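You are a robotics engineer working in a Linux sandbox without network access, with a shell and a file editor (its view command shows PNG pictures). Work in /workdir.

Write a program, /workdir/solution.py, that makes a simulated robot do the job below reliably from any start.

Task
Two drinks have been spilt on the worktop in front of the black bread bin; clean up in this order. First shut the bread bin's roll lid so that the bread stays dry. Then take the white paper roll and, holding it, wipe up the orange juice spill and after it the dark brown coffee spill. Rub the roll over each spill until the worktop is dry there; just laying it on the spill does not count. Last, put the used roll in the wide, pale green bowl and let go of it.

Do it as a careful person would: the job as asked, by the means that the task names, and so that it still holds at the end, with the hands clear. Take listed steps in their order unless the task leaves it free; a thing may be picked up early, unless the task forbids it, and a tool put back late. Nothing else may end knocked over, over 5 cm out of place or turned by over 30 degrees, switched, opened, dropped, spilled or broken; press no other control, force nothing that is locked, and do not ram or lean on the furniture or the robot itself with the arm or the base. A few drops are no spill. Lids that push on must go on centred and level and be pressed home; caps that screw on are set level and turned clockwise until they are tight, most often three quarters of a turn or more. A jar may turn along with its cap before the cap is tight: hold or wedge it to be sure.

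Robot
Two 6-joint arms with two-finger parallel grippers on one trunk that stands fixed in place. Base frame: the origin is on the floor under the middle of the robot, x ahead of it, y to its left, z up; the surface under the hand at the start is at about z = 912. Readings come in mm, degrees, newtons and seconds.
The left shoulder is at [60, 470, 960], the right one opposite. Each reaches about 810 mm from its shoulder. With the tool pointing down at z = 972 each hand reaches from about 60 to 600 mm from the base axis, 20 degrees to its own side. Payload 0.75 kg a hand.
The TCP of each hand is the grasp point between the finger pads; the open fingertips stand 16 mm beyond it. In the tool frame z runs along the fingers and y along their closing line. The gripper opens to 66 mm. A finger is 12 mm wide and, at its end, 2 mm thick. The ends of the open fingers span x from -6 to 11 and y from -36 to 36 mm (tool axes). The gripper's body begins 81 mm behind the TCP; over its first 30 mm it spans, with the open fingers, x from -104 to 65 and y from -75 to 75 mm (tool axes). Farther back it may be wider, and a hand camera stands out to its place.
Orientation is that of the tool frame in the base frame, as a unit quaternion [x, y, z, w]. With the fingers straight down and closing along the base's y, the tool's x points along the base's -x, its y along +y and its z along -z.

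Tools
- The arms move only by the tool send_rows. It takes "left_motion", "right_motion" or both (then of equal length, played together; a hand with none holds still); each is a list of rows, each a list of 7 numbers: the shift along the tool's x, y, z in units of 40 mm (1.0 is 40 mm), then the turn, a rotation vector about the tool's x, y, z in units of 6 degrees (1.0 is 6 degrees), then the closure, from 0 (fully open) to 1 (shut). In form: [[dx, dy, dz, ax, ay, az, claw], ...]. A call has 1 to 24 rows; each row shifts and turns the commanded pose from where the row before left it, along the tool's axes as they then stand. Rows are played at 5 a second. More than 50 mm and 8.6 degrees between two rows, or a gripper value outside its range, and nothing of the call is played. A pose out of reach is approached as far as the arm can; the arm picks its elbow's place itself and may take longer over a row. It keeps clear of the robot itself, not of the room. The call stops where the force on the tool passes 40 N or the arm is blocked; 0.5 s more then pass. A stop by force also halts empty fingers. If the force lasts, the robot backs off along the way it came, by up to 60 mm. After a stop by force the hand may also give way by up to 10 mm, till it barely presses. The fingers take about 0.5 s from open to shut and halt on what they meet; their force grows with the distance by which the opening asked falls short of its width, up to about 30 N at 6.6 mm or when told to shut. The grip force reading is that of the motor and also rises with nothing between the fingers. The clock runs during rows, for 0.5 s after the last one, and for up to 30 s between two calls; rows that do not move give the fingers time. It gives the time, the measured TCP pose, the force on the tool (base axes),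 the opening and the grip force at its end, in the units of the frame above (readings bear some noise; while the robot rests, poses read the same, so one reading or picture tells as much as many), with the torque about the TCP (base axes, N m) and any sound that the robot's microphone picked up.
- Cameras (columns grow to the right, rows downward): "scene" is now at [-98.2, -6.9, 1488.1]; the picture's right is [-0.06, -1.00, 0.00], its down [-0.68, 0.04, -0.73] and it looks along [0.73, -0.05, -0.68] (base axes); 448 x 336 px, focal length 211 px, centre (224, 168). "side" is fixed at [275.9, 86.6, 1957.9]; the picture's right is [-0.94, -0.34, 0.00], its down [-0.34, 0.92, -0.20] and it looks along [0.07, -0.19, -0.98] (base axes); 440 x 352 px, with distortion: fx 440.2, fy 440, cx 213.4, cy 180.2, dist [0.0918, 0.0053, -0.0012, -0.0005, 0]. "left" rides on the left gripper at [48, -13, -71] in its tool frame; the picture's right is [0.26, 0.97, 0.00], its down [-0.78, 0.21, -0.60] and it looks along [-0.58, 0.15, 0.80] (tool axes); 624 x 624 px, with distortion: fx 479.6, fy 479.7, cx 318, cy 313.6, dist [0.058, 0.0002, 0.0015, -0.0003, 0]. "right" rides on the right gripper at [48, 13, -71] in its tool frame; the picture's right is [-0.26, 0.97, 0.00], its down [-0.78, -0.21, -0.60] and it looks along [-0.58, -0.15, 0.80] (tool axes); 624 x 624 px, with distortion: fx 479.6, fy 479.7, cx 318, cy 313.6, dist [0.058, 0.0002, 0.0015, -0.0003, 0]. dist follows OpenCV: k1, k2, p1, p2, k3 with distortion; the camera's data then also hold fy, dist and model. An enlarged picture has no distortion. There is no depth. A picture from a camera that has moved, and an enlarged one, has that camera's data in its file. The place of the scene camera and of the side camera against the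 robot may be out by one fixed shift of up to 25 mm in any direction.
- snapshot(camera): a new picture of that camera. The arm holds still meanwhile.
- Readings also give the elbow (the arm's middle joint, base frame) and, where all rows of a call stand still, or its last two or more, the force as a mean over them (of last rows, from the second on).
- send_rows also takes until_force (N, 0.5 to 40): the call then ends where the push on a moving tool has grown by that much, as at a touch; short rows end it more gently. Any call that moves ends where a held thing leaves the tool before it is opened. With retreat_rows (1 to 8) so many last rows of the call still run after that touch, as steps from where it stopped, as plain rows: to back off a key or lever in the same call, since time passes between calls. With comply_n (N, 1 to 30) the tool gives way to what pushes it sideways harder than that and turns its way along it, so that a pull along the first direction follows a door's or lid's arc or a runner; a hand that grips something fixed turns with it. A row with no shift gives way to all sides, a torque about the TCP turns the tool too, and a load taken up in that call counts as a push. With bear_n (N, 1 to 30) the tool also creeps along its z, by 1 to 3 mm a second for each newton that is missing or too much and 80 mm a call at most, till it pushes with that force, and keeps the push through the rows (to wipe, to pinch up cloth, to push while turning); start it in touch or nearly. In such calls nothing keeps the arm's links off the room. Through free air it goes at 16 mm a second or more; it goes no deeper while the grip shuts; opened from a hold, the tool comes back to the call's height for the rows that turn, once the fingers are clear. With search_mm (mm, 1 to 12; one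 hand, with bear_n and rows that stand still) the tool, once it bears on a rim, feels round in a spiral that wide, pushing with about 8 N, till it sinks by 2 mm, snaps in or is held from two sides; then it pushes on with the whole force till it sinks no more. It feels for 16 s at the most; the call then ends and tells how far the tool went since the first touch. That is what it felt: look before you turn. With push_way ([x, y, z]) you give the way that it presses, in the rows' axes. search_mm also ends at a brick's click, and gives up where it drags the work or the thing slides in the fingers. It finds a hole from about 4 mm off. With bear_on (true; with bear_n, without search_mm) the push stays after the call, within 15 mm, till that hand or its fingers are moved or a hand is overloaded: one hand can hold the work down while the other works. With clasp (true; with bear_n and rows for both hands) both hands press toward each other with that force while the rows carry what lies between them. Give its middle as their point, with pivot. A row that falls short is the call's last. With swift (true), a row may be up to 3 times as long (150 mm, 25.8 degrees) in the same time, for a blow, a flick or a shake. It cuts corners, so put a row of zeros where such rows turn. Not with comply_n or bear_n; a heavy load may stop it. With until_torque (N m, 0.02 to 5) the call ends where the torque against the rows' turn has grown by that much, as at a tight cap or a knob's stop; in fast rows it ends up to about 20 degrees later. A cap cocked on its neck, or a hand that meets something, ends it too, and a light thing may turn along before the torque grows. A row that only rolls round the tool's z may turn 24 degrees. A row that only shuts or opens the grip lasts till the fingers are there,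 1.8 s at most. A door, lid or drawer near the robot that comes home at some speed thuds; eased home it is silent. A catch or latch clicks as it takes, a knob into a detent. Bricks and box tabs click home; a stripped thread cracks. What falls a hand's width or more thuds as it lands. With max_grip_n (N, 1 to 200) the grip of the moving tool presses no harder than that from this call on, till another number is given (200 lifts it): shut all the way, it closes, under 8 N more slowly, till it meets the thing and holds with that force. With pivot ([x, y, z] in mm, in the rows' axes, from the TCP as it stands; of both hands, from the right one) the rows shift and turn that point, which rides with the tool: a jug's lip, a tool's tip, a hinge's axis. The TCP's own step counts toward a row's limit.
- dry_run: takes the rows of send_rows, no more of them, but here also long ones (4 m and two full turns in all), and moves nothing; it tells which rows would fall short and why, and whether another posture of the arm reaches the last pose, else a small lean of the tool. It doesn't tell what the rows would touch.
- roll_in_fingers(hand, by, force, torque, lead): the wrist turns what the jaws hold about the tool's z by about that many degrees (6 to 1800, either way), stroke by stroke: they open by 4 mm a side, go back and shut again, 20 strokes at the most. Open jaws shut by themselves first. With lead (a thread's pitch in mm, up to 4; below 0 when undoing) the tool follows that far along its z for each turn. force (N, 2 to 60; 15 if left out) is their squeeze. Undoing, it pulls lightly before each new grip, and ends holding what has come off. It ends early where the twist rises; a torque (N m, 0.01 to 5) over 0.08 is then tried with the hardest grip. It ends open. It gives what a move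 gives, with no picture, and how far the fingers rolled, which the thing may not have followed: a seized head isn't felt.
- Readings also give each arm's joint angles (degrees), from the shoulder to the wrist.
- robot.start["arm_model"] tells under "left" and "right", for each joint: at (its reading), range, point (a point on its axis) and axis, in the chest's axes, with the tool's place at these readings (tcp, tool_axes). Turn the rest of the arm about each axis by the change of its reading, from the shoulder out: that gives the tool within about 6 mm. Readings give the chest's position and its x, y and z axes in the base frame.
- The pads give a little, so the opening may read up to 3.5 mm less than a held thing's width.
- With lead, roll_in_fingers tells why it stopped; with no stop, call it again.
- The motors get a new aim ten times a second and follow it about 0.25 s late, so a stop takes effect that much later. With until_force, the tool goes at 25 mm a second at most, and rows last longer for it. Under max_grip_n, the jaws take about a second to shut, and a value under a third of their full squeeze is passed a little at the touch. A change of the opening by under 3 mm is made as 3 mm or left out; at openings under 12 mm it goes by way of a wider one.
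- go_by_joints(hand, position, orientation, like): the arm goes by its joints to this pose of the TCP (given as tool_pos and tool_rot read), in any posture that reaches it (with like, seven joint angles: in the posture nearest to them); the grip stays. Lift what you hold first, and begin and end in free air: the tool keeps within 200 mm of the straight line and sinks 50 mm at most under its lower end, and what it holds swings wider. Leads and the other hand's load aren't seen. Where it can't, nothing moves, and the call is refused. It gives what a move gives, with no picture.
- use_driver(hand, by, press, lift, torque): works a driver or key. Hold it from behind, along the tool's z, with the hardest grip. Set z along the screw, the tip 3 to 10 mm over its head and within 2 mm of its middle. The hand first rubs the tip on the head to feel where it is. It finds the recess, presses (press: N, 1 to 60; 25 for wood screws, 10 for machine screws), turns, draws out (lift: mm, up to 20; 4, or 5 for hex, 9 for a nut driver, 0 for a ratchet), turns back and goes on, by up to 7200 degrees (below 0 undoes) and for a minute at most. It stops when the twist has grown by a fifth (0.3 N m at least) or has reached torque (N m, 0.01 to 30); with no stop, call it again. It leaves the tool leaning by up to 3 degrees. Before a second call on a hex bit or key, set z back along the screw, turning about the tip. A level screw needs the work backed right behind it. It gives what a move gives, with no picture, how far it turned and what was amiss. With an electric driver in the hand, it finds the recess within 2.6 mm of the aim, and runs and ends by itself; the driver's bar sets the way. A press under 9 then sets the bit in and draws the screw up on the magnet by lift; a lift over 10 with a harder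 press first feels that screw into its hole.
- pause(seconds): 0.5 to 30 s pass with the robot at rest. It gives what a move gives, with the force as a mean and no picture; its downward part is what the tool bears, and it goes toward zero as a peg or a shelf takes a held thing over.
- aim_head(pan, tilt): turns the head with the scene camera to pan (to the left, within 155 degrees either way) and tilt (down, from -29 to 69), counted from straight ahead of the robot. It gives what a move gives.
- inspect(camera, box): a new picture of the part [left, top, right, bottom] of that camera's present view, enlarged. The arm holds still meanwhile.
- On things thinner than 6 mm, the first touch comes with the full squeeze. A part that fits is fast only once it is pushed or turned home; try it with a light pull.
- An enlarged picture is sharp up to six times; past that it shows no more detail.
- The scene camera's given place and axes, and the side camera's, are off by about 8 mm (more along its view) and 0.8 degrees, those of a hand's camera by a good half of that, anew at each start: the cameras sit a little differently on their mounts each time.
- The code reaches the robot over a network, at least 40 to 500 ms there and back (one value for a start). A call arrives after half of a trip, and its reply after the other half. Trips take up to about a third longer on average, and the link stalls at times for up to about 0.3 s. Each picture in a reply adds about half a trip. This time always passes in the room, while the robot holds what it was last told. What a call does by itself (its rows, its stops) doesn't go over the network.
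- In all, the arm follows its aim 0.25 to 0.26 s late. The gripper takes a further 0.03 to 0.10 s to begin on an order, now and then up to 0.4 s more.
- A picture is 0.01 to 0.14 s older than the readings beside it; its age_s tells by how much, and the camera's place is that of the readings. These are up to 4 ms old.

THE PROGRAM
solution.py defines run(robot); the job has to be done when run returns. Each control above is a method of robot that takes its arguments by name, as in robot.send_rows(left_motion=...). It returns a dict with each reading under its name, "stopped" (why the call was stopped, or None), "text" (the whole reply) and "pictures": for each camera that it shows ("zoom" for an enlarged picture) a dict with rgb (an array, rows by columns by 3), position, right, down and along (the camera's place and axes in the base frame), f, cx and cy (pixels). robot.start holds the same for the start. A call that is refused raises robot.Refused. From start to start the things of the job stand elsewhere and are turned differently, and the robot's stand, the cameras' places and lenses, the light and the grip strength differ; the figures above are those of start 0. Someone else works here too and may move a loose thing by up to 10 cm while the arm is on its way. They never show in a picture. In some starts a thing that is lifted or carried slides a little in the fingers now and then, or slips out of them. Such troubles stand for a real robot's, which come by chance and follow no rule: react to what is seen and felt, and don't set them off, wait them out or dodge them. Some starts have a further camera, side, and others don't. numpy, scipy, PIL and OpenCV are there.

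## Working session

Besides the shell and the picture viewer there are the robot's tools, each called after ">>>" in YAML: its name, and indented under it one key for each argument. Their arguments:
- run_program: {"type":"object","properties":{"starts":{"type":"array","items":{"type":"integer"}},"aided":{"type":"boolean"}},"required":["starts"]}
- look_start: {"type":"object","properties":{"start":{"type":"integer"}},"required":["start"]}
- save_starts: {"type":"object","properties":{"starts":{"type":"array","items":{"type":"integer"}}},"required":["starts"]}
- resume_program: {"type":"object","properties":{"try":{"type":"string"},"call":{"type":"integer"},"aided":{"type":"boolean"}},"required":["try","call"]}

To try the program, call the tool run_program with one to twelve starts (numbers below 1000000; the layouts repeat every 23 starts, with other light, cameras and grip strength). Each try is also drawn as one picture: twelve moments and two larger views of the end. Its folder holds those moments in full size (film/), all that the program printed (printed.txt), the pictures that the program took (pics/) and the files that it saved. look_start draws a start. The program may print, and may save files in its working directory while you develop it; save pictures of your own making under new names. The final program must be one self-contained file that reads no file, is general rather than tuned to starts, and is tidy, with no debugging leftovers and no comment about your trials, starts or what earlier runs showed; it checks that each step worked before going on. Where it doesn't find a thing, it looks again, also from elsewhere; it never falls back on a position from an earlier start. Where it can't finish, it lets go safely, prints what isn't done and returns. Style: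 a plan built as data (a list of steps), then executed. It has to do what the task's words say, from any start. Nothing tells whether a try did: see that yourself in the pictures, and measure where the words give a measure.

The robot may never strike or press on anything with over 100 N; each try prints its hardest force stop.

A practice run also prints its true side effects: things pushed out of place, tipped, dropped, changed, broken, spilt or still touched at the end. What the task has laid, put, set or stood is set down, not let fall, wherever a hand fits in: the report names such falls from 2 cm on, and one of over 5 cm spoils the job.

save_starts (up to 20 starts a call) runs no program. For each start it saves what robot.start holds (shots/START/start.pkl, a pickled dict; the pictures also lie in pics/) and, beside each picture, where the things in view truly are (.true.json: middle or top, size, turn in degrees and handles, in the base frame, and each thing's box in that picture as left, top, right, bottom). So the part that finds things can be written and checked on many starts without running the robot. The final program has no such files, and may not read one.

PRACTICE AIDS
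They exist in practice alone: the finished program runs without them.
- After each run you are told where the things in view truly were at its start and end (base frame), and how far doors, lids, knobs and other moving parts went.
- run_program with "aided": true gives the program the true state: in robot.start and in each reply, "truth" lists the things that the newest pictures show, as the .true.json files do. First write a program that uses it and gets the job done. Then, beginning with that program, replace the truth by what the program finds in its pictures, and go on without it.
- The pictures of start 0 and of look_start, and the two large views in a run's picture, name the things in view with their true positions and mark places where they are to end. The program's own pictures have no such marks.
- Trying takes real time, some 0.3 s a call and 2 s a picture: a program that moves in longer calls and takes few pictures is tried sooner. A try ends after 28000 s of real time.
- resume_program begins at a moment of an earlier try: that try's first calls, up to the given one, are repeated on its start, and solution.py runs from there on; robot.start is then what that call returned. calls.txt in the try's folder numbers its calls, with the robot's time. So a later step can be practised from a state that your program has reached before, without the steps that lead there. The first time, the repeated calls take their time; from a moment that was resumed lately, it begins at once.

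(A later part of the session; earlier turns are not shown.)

```bash
cd /workdir && sed -n 1,420p solution.py
```

```text
"""Shut the bread bin, wipe up the juice and then the coffee with the paper roll, and put
the roll in the bowl.

The head camera maps the worktop and checks each step. The hand cameras guide the fingers
to the lid's handle and into the roll's core, and look under the bowl's rim. Lengths are
in mm and angles in degrees.
"""
import copy

import cv2
import numpy as np
from scipy import ndimage, signal
from scipy.spatial.transform import Rotation

# The things.
WORKTOP = 912.0
ROLL_RADIUS, CORE_RADIUS, ROLL_HEIGHT = 52.0, 18.5, 100.0
BOWL_RADIUS, RIM_HEIGHT, FLOOR_HEIGHT = 103.0, 47.0, 9.0
BIN_WIDTH, STRIP_HEIGHT, PLINTH = 350.0, 33.0, 4.0      # the plinth juts out under the strip
AXLE_DEPTH, AXLE_HEIGHT, LID_RADIUS = 153.0, 30.0, 152.0
HANDLE_RADIUS, HANDLE_LENGTH = 169.0, 100.0
HANDLE_JUT = HANDLE_RADIUS - AXLE_DEPTH                 # before the strip, lid shut
HANDLE_SHUT, HANDLE_PLAY = 10.0, 1.5                    # its angle over the axle, lid shut

# The robot.
FINGERTIP, OPENING = 16.0, 66.0
WRIST, REACH = 200.0, 603.0                             # TCP to wrist, wrist to shoulder
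EASY_SPARE = 32.0                                       # nearer full reach, friction reads as force

# How the roll is held and used. One finger goes into its core, the other outside its wall.
# The fingers slant no more than the reach needs, and go only a little way in: a slanted finger
# that spans much of the round core holds the jaws wider apart and levers the roll over.
HOLD_TILTS, FETCH_TILT, HOLD_ASIDE, SNUG_GAP = range(16, 37, 2), 50, 33.0, 30.2
CARRY_HEIGHT, CARRY_LEAN, RIM_CLEARANCE, RUB_FORCE = 30.0, 7.0, 15.0, 3.0
RIM_GAP, HANDLE_GAP = 6.0, 15.0                         # kept from the bowl, and when passing the bin
MOST_NUDGE, NUDGE_SLACK = 30.0, 9.0                     # of the bowl, if it overhangs a spill
BIN_PUSHES = (9.0, 13.0, 16.0, 19.0, 22.0)              # of the aim beyond the bin's first place
MOST_RECESS = 6.0                                       # of the bin: the wall is close behind it
RUB_ROUNDS = 8
SPECK, DROP, DROPS = 16.0, 40.0, 250.0                  # wet areas

# The map of the worktop: one point for each cell.
CELL = 2.0
CORNER = np.array([200.0, -560.0])
CELLS = CORNER + CELL * np.moveaxis(np.indices((310, 450)), 0, -1)
UP = np.array([0.0, 0.0, 1.0])


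class Trouble(Exception):
    """A step did not work out this time."""


# ---------------------------------------------------------------- geometry

def length(vectors):
    return np.linalg.norm(vectors, axis=-1)


def unit(vectors):
    return vectors / np.maximum(length(vectors), 1e-9)[..., None]


def heading(angle):
    """Level unit vectors, turned to the left from straight ahead."""
    return np.stack([np.cos(np.radians(angle)), np.sin(np.radians(angle))], -1)


def bearing(vector):
    return np.degrees(np.arctan2(vector[..., 1], vector[..., 0]))


def at_height(places, z):
    places = np.asarray(places, float)[..., :2]
    return np.concatenate([places, np.full(places.shape[:-1] + (1,), z)], -1)


def lattice(spans, step):
    """All offsets on a regular grid within the given spans."""
    ticks = [step * np.arange(-int(span / step), int(span / step) + 1) for span in spans]
    return np.stack(np.meshgrid(*ticks), -1).reshape(-1, len(spans)).astype(float)


def along_path(points, count):
    """So many evenly spaced points on a path, from its first point to its last."""
    way = np.concatenate([[0], np.cumsum(length(np.diff(points, axis=0)))])
    return np.stack([np.interp(np.linspace(0, way[-1], count), way, c) for c in points.T], -1)


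def path_length(points):
    return length(np.diff(points, axis=0)).sum()


def cell_of(places):
    index = np.round((places - CORNER) / CELL).astype(int)
    return tuple(np.moveaxis(np.clip(index, 0, np.array(CELLS.shape[:2]) - 1), -1, 0))


def nearest_in(mask, places):
    """For each place, the nearest cell of the mask."""
    if not mask.any():
        raise Trouble("there is no room for the roll")
    index = ndimage.distance_transform_edt(~mask, return_distances=False, return_indices=True)
    return CELLS[tuple(index)][cell_of(places)]


def area(mask):
    return mask.sum() * CELL ** 2


def distance_to(mask):
    if not mask.any():
        return np.full(mask.shape, np.inf)
    return ndimage.distance_transform_edt(~mask) * CELL


def ring_mean(values, inner, outer):
    """The mean of a map over a ring round each cell."""
    n = int(outer / CELL)
    radius = CELL * np.hypot(*np.ogrid[-n:n + 1, -n:n + 1])
    kernel = (radius >= inner) & (radius <= outer)
    return signal.fftconvolve(values, kernel / kernel.sum(), mode="same")


def patches(mask, least_area):
    """The connected parts of a map that are large enough, the largest first."""
    labels, _ = ndimage.label(mask)
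    areas = np.bincount(labels.ravel())[1:] * CELL ** 2
    return [labels == i + 1 for i in np.argsort(-areas) if areas[i] >= least_area]


# ---------------------------------------------------------------- pictures

class View:
    """A picture with its camera. Colours are kept as logarithms of red, green and blue."""

    def __init__(self, picture, shift=0.0):
        self.eye = np.array(picture["position"], float) + shift
        self.axes = np.array([picture[k] for k in ("right", "down", "along")], float)
        self.focal = np.array([picture["f"], picture.get("fy", picture["f"])], float)
        self.centre = np.array([picture["cx"], picture["cy"]], float)
        self.dist = np.array(picture.get("dist", np.zeros(5)), float)
        smooth = cv2.GaussianBlur(picture["rgb"].astype(np.float32), (0, 0), 0.8)
        self.colours = np.log(smooth + 8)
        self.size = np.array(smooth.shape[1::-1])

    def project(self, points):
        x, y, z = np.moveaxis((points - self.eye) @ self.axes.T, -1, 0)
        z = np.maximum(z, 1.0)
        x, y = np.clip(x / z, -3, 3), np.clip(y / z, -3, 3)
        k1, k2, p1, p2, k3 = self.dist
        r2 = x * x + y * y
        gain = 1 + r2 * (k1 + r2 * (k2 + r2 * k3))
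        u = x * gain + 2 * p1 * x * y + p2 * (r2 + 2 * x * x)
        v = y * gain + 2 * p2 * x * y + p1 * (r2 + 2 * y * y)
        return np.stack([u, v], -1) * self.focal + self.centre

    def at_pixels(self, pixels):
        """The colours at these pixels; NaN outside the picture."""
        flat = (pixels - 0.5).astype(np.float32).reshape(-1, pixels.shape[-2], 2)
        parts = [cv2.remap(self.colours, flat[i:i + 30000], None, cv2.INTER_LINEAR,
                           borderValue=(np.nan,) * 3) for i in range(0, len(flat), 30000)]
        return np.concatenate(parts).reshape(pixels.shape[:-1] + (3,))

    def at(self, points):
        return self.at_pixels(self.project(points))

    def level(self, z):
        """The picture spread out on the map, as if all that it shows lay at this height."""
        return self.at(at_height(CELLS, z))

    def behind(self, place, radius, heights):
        """The cells that a round thing hides, if it is that wide at those heights."""
        shares = np.asarray(heights, float) / (self.eye[2] - WORKTOP)
        sights = [CELLS + share * (self.eye[:2] - CELLS) for share in shares]
        return np.any([length(sight - place) < radius for sight in sights], axis=0)

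    def moved(self, about, turn, shift):
        """This view for a camera that saw the map turned and shifted like that."""
        back = Rotation.from_euler("z", -turn, degrees=True)
        view = copy.copy(self)
        view.eye, view.axes = about + back.apply(self.eye - about - shift), back.apply(self.axes)
        return view


def light(colours):
    return colours.mean(-1)


def warmth(colours):
    return colours[..., 0] - colours[..., 2]


def green(colours):
    return colours[..., 1] - colours[..., 0]


def fit_outline(view, points, outward, contrast, stages):
    """Shifts an outline in space until it lies on edges of the picture.

    outward points across the outline. contrast(inside, outside) rates each point from its two
    colours. Each stage is (spans, step, half the edge's width in pixels). Gives the shift and
    its mean rating.
    """
    best, rating = np.zeros(3), 0.0
    for spans, step, width in stages:
        across = view.project(points + best + 0.5 * outward) - view.project(points + best)
        shifts = best + lattice(spans, step)
        pixels = view.project(points + shifts[:, None])
        across = width * unit(across)
        rated = contrast(view.at_pixels(pixels - across), view.at_pixels(pixels + across))
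        ratings = np.nan_to_num(rated).mean(-1)
        best, rating = shifts[ratings.argmax()], ratings.max()
    return best, rating


# ---------------------------------------------------------------- finding things

def spot_bowl(view):
    """Roughly where the map shows a pale green disc of the bowl's size."""
    colours = np.nan_to_num(view.level(WORKTOP + RIM_HEIGHT))
    pale = (green(colours) < 0.35) & (light(colours) > np.percentile(light(colours), 95) - 0.9)
    tint = pale * np.maximum(green(colours) + 0.12, 0)
    rating = ring_mean(tint, 0, BOWL_RADIUS - 8) - ring_mean(tint, BOWL_RADIUS + 8, BOWL_RADIUS + 35)
    if rating.max() < 0.08:
        raise Trouble("the bowl is not in sight")
    return CELLS.reshape(-1, 2)[rating.argmax()]


def fit_bowl(view, guess, height_span=0.0):
    """The middle of the bowl's rim, sought also this far above and below its known height."""
    outward = at_height(heading(np.arange(0, 360, 3)), 0)
    middle = at_height(guess, WORKTOP + RIM_HEIGHT)
    sight = middle - view.eye
    fits = []
    for rise in lattice([height_span], 2)[:, 0]:
        start = middle + sight * rise / sight[2]
        shift, rating = fit_outline(view, start + BOWL_RADIUS * outward, outward,
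                                    lambda inside, outside: np.tanh(green(inside - outside) / 0.15),
                                    [((24, 24, 0), 3, 4), ((3, 3, 0), 0.5, 1.5)])
        fits.append((rating, start + shift))
    rating, middle = max(fits, key=lambda fit: fit[0])
    if rating < 0.3:
        raise Trouble("the bowl's rim is not clear")
    return middle


def worktop_colour(view, bowl):
    """The commonest colour behind and beside the bowl."""
    off = CELLS - bowl
    colours = view.level(WORKTOP)[(abs(length(off) - 220) < 100) & (off[..., 0] > 0)]
    colours = colours[np.isfinite(light(colours))]
    if len(colours) < 500:
        raise Trouble("the worktop is not in sight")
    colours = colours[light(colours) > np.percentile(light(colours), 80) - 0.6]
    choices = np.arange(-0.3, 0.6, 0.01)
    alike = abs(warmth(colours) - choices[:, None]) < 0.05
    return np.median(colours[alike[alike.sum(1).argmax()]], axis=0)


def spot_roll(view, worktop, base=WORKTOP):
    """Roughly where the map shows the top of the upright roll: a white ring with a dark core."""
    colours = np.nan_to_num(view.level(base + ROLL_HEIGHT) - worktop, nan=-1.0)
    shade = np.clip(light(colours), -0.3, 0.6)
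    white = (warmth(colours) < -0.04) & (green(colours) < 0.14) & (shade > 0)
    ring = ring_mean(shade, CORE_RADIUS + 5, ROLL_RADIUS - 6)
    share = ring_mean(white, CORE_RADIUS + 5, ROLL_RADIUS - 6)
    rating = np.minimum(ring - ring_mean(shade, 0, CORE_RADIUS - 4), 0.4) * share ** 3
    if rating.max() < 0.12:
        raise Trouble("the roll is not seen standing upright")
    return CELLS.reshape(-1, 2)[rating.argmax()]


def fit_roll(view, worktop, guess, base=WORKTOP, hinge=None):
    """Where the roll's top is, from its outline and its core, and how far it leans about a hinge."""
    away = bearing(guess - view.eye[:2])
    back = at_height(heading(away + np.arange(-80, 81, 8)), 0)
    sides = np.repeat(at_height(heading(away + np.array([-94, 94])), 0), 14, axis=0)
    drops = np.tile(np.linspace(8, ROLL_HEIGHT - 8, 14), 2)[:, None]
    core = at_height(heading(np.arange(0, 360, 20)), 0)
    points = np.vstack([(ROLL_RADIUS - 1) * back - UP, -(ROLL_RADIUS - 1) * back - (ROLL_HEIGHT - 1) * UP,
                        ROLL_RADIUS * sides - drops * UP, CORE_RADIUS * core])
    outward = np.vstack([back, -back, sides, -core])

    def contrast(inside, outside):
        paper = (light(inside - worktop) > -0.7) * np.clip(0.15 - warmth(inside - worktop) / 0.12, 0, 1)
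        step = np.hypot(light(inside - outside), 2 * warmth(inside - outside))
        return paper * np.tanh(step / 0.3)

    fits = []
    for lean in [0] if hinge is None else range(-9, 31, 3):
        turn = Rotation.from_rotvec(lean * (UP if hinge is None else hinge), degrees=True)
        top = at_height(guess, base + heading(abs(lean)) @ [ROLL_HEIGHT, ROLL_RADIUS])
        shift, rating = fit_outline(view, top + turn.apply(points), turn.apply(outward), contrast,
                                    [((36, 36, 0), 2, 3), ((3, 3, 0), 0.5, 1.5)])
        fits.append((rating, guess + shift[:2], lean))
    rating, place, lean = max(fits, key=lambda fit: fit[0])
    if rating < 0.22:
        raise Trouble("the roll's outline is not clear")
    return place, lean


def fit_core(view, guess, span):
    """The middle of the roll's top in a hand camera's picture, from the core's mouth and the far edge."""
    mouth = at_height(heading(np.arange(0, 360, 10)), 0)
    back = at_height(heading(bearing(guess - view.eye) + np.arange(-90, 91, 10)), 0)
    points = np.vstack([CORE_RADIUS * mouth, ROLL_RADIUS * back - UP])
    on_mouth = np.arange(len(points)) < len(mouth)

    def contrast(inside, outside):
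        step = light(inside - outside)
        return (light(inside) > 4.3) * np.tanh(np.where(on_mouth, step, abs(step)) / 0.2)

    shift, rating = fit_outline(view, guess + points, np.vstack([-mouth, back]), contrast,
                                [((span, span, 16), 2, 8), ((10, 10, 10), 1, 3.5), ((1, 1, 1), 0.5, 2.5)])
    paper = light(view.at(guess + shift + np.vstack([26 * mouth, 40 * mouth])))
    paper = paper[np.isfinite(paper)]
    if rating < 0.33 or not len(paper) or np.mean(abs(paper - np.percentile(paper, 65)) < 0.15) < 0.45:
        raise Trouble("the roll's core is not where it was")
    return guess + shift


def fit_fingers(view, tcp, axes, gap):
    """How far a hand camera's given place is out, in tool axes, from the open fingers' edges."""
    points, outward = [], []
    for side, taper in ((-1, 0.17), (1, 0.135)):
        for back in np.linspace(1, 36, 24):
            points.append([-4 - taper * back, side * gap / 2, FINGERTIP - back])
            outward.append([-1, 0, taper])
        for x in np.linspace(-3.3, 5.8, 16):
            points.append([x, side * gap / 2, FINGERTIP])
            outward.append([0, 0, 1])
    shift, rating = fit_outline(view, tcp + np.array(points) @ axes.T, np.array(outward) @ axes.T,
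                                lambda inside, outside: np.tanh(abs(light(inside - outside)) / 0.35),
                                [((13, 13, 13), 1, 3), ((1.5, 1.5, 1.5), 0.25, 1.5)])
    return -shift @ axes, rating


def fit_bin_front(view, worktop, bowl):
    """A point on the top edge of the bin's tan front strip, and the way into the bin."""
    colours = np.nan_to_num(view.level(WORKTOP + STRIP_HEIGHT) - worktop)
    dark = light(colours) < -0.85
    tan = ~dark & (warmth(colours) > 0.05) & (CELLS[..., 0] > bowl[0])
    edge = np.roll(dark, -3, axis=0) & np.roll(tan, 3, axis=0) & np.roll(tan, 9, axis=0)
    behind_another = np.roll(np.cumsum(edge, axis=0), 15, axis=0) > 0       # such as the bread's crust
    points = CELLS[edge & ~behind_another]
    best = np.zeros(len(points), bool)
    for inward in heading(np.arange(-30, 30.1, 0.5)):
        depth = points @ inward
        counts = np.convolve(np.bincount(np.maximum(depth, 0).astype(int), minlength=12), np.ones(12), "same")
        on_line = abs(depth - counts.argmax()) < 7
        if on_line.sum() > best.sum():
            best = on_line
    if area(best) < 0.33 * 12 * BIN_WIDTH:
        raise Trouble("the bread bin is not in sight")
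    x, y = points[best].T
    slope, intercept = np.polyfit(y, x, 1)
    middle = np.mean(np.percentile(y, [2, 98]))
    return np.array([intercept + slope * middle, middle]), unit(np.array([1.0, -slope]))


def fit_bar(view, guess, along, span, side, step):
    """Lines of sight to the two ends of the handle's bar, sought within span of a guess.

    The bar is brighter by at least step than what lies this far to either side of it.
    """
    across = unit(np.cross(along, guess - view.eye))
    ticks, rows = np.arange(-110, 110, 0.5), np.arange(-span - side, span + side, 1.0)
    best = (0.0, None)
    for slant in np.radians(np.arange(-7, 7.1, 1)):
        chart = guess + ticks[:, None] * (along + slant * across) + rows[:, None, None] * across
        shade = np.nan_to_num(light(view.at(chart)), nan=4.0)
        bar = ndimage.maximum_filter1d(shade, 3, axis=0)[side:-side]
        below, above = shade[:-2 * side], shade[2 * side:]
        ridge = np.minimum(bar - (below + above) / 2 - 1.2, bar - np.maximum(below, above) - step)
        total = np.cumsum(np.clip(ridge, -0.6, 0.4), axis=1)
        gain = total - np.minimum.accumulate(total, axis=1)
        row, last = np.unravel_index(gain.argmax(), gain.shape)
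        first = total[row, :last + 1].argmin()
        if gain[row, last] > best[0]:
            best = (gain[row, last], chart[row + side, [first, last]])
    if best[1] is None or abs(length(best[1][1] - best[1][0]) / HANDLE_LENGTH - 1) > 0.3:
        raise Trouble("the lid's handle is not clear")
    return unit(best[1] - view.eye)


def find_spills(view, worktop, open_top):
    """The cells of the orange juice and of the dark coffee."""
    colours = np.nan_to_num(view.level(WORKTOP) - worktop)
    spills = {}
    for name, shade in (("juice", light(colours) > -0.55), ("coffee", light(colours) <= -0.55)):
        core = ndimage.binary_opening((warmth(colours) > 0.33) & shade & open_top, iterations=3)
        found = patches(core, 1000)
        if not found:
            raise Trouble(f"the {name} is not in sight")
        spills[name] = ndimage.binary_fill_holes((distance_to(found[0]) < 9) & (warmth(colours) > 0.2) & open_top)
    return spills


def align_with_map(view, worktop, wet, dry, bowl):
    """Where a hand camera sees a spill's outline and the bowl's rim: the turn and shift for View.moved."""
    slope = np.stack(np.gradient(ndimage.gaussian_filter(wet.astype(float), 2)), -1)
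    edge = wet & ~ndimage.binary_erosion(wet) & (distance_to(dry) < 8)
    if edge.sum() < 40:
        raise Trouble("too little of the spill's outline is seen")
    off_spill, off_bowl = -unit(slope[edge][::3]), heading(np.arange(0, 360, 9))
    outward = at_height(np.vstack([off_spill, off_bowl]), 0)
    points = np.vstack([at_height(CELLS[edge][::3] + CELL / 2 * off_spill, WORKTOP),
                        at_height(bowl + BOWL_RADIUS * off_bowl, WORKTOP + RIM_HEIGHT)])
    on_spill = points[:, 2] == WORKTOP
    about = points[on_spill].mean(0)

    def contrast(inside, outside):
        within, without = (np.tanh((warmth(c - worktop) - 0.25) / 0.15) for c in (inside, outside))
        return np.where(on_spill, (within - without) / 2, np.tanh(green(inside - outside) / 0.15))

    rough, _ = fit_outline(view, points, outward, contrast, [((66, 66, 20), 4, 9)])
    fits = []
    for turn in np.arange(-8, 8.1, 1):
        shift, rating = fit_outline(view.moved(about, turn, rough), points, outward, contrast,
                                    [((9, 9, 9), 3, 5), ((2, 2, 2), 1, 3)])
```

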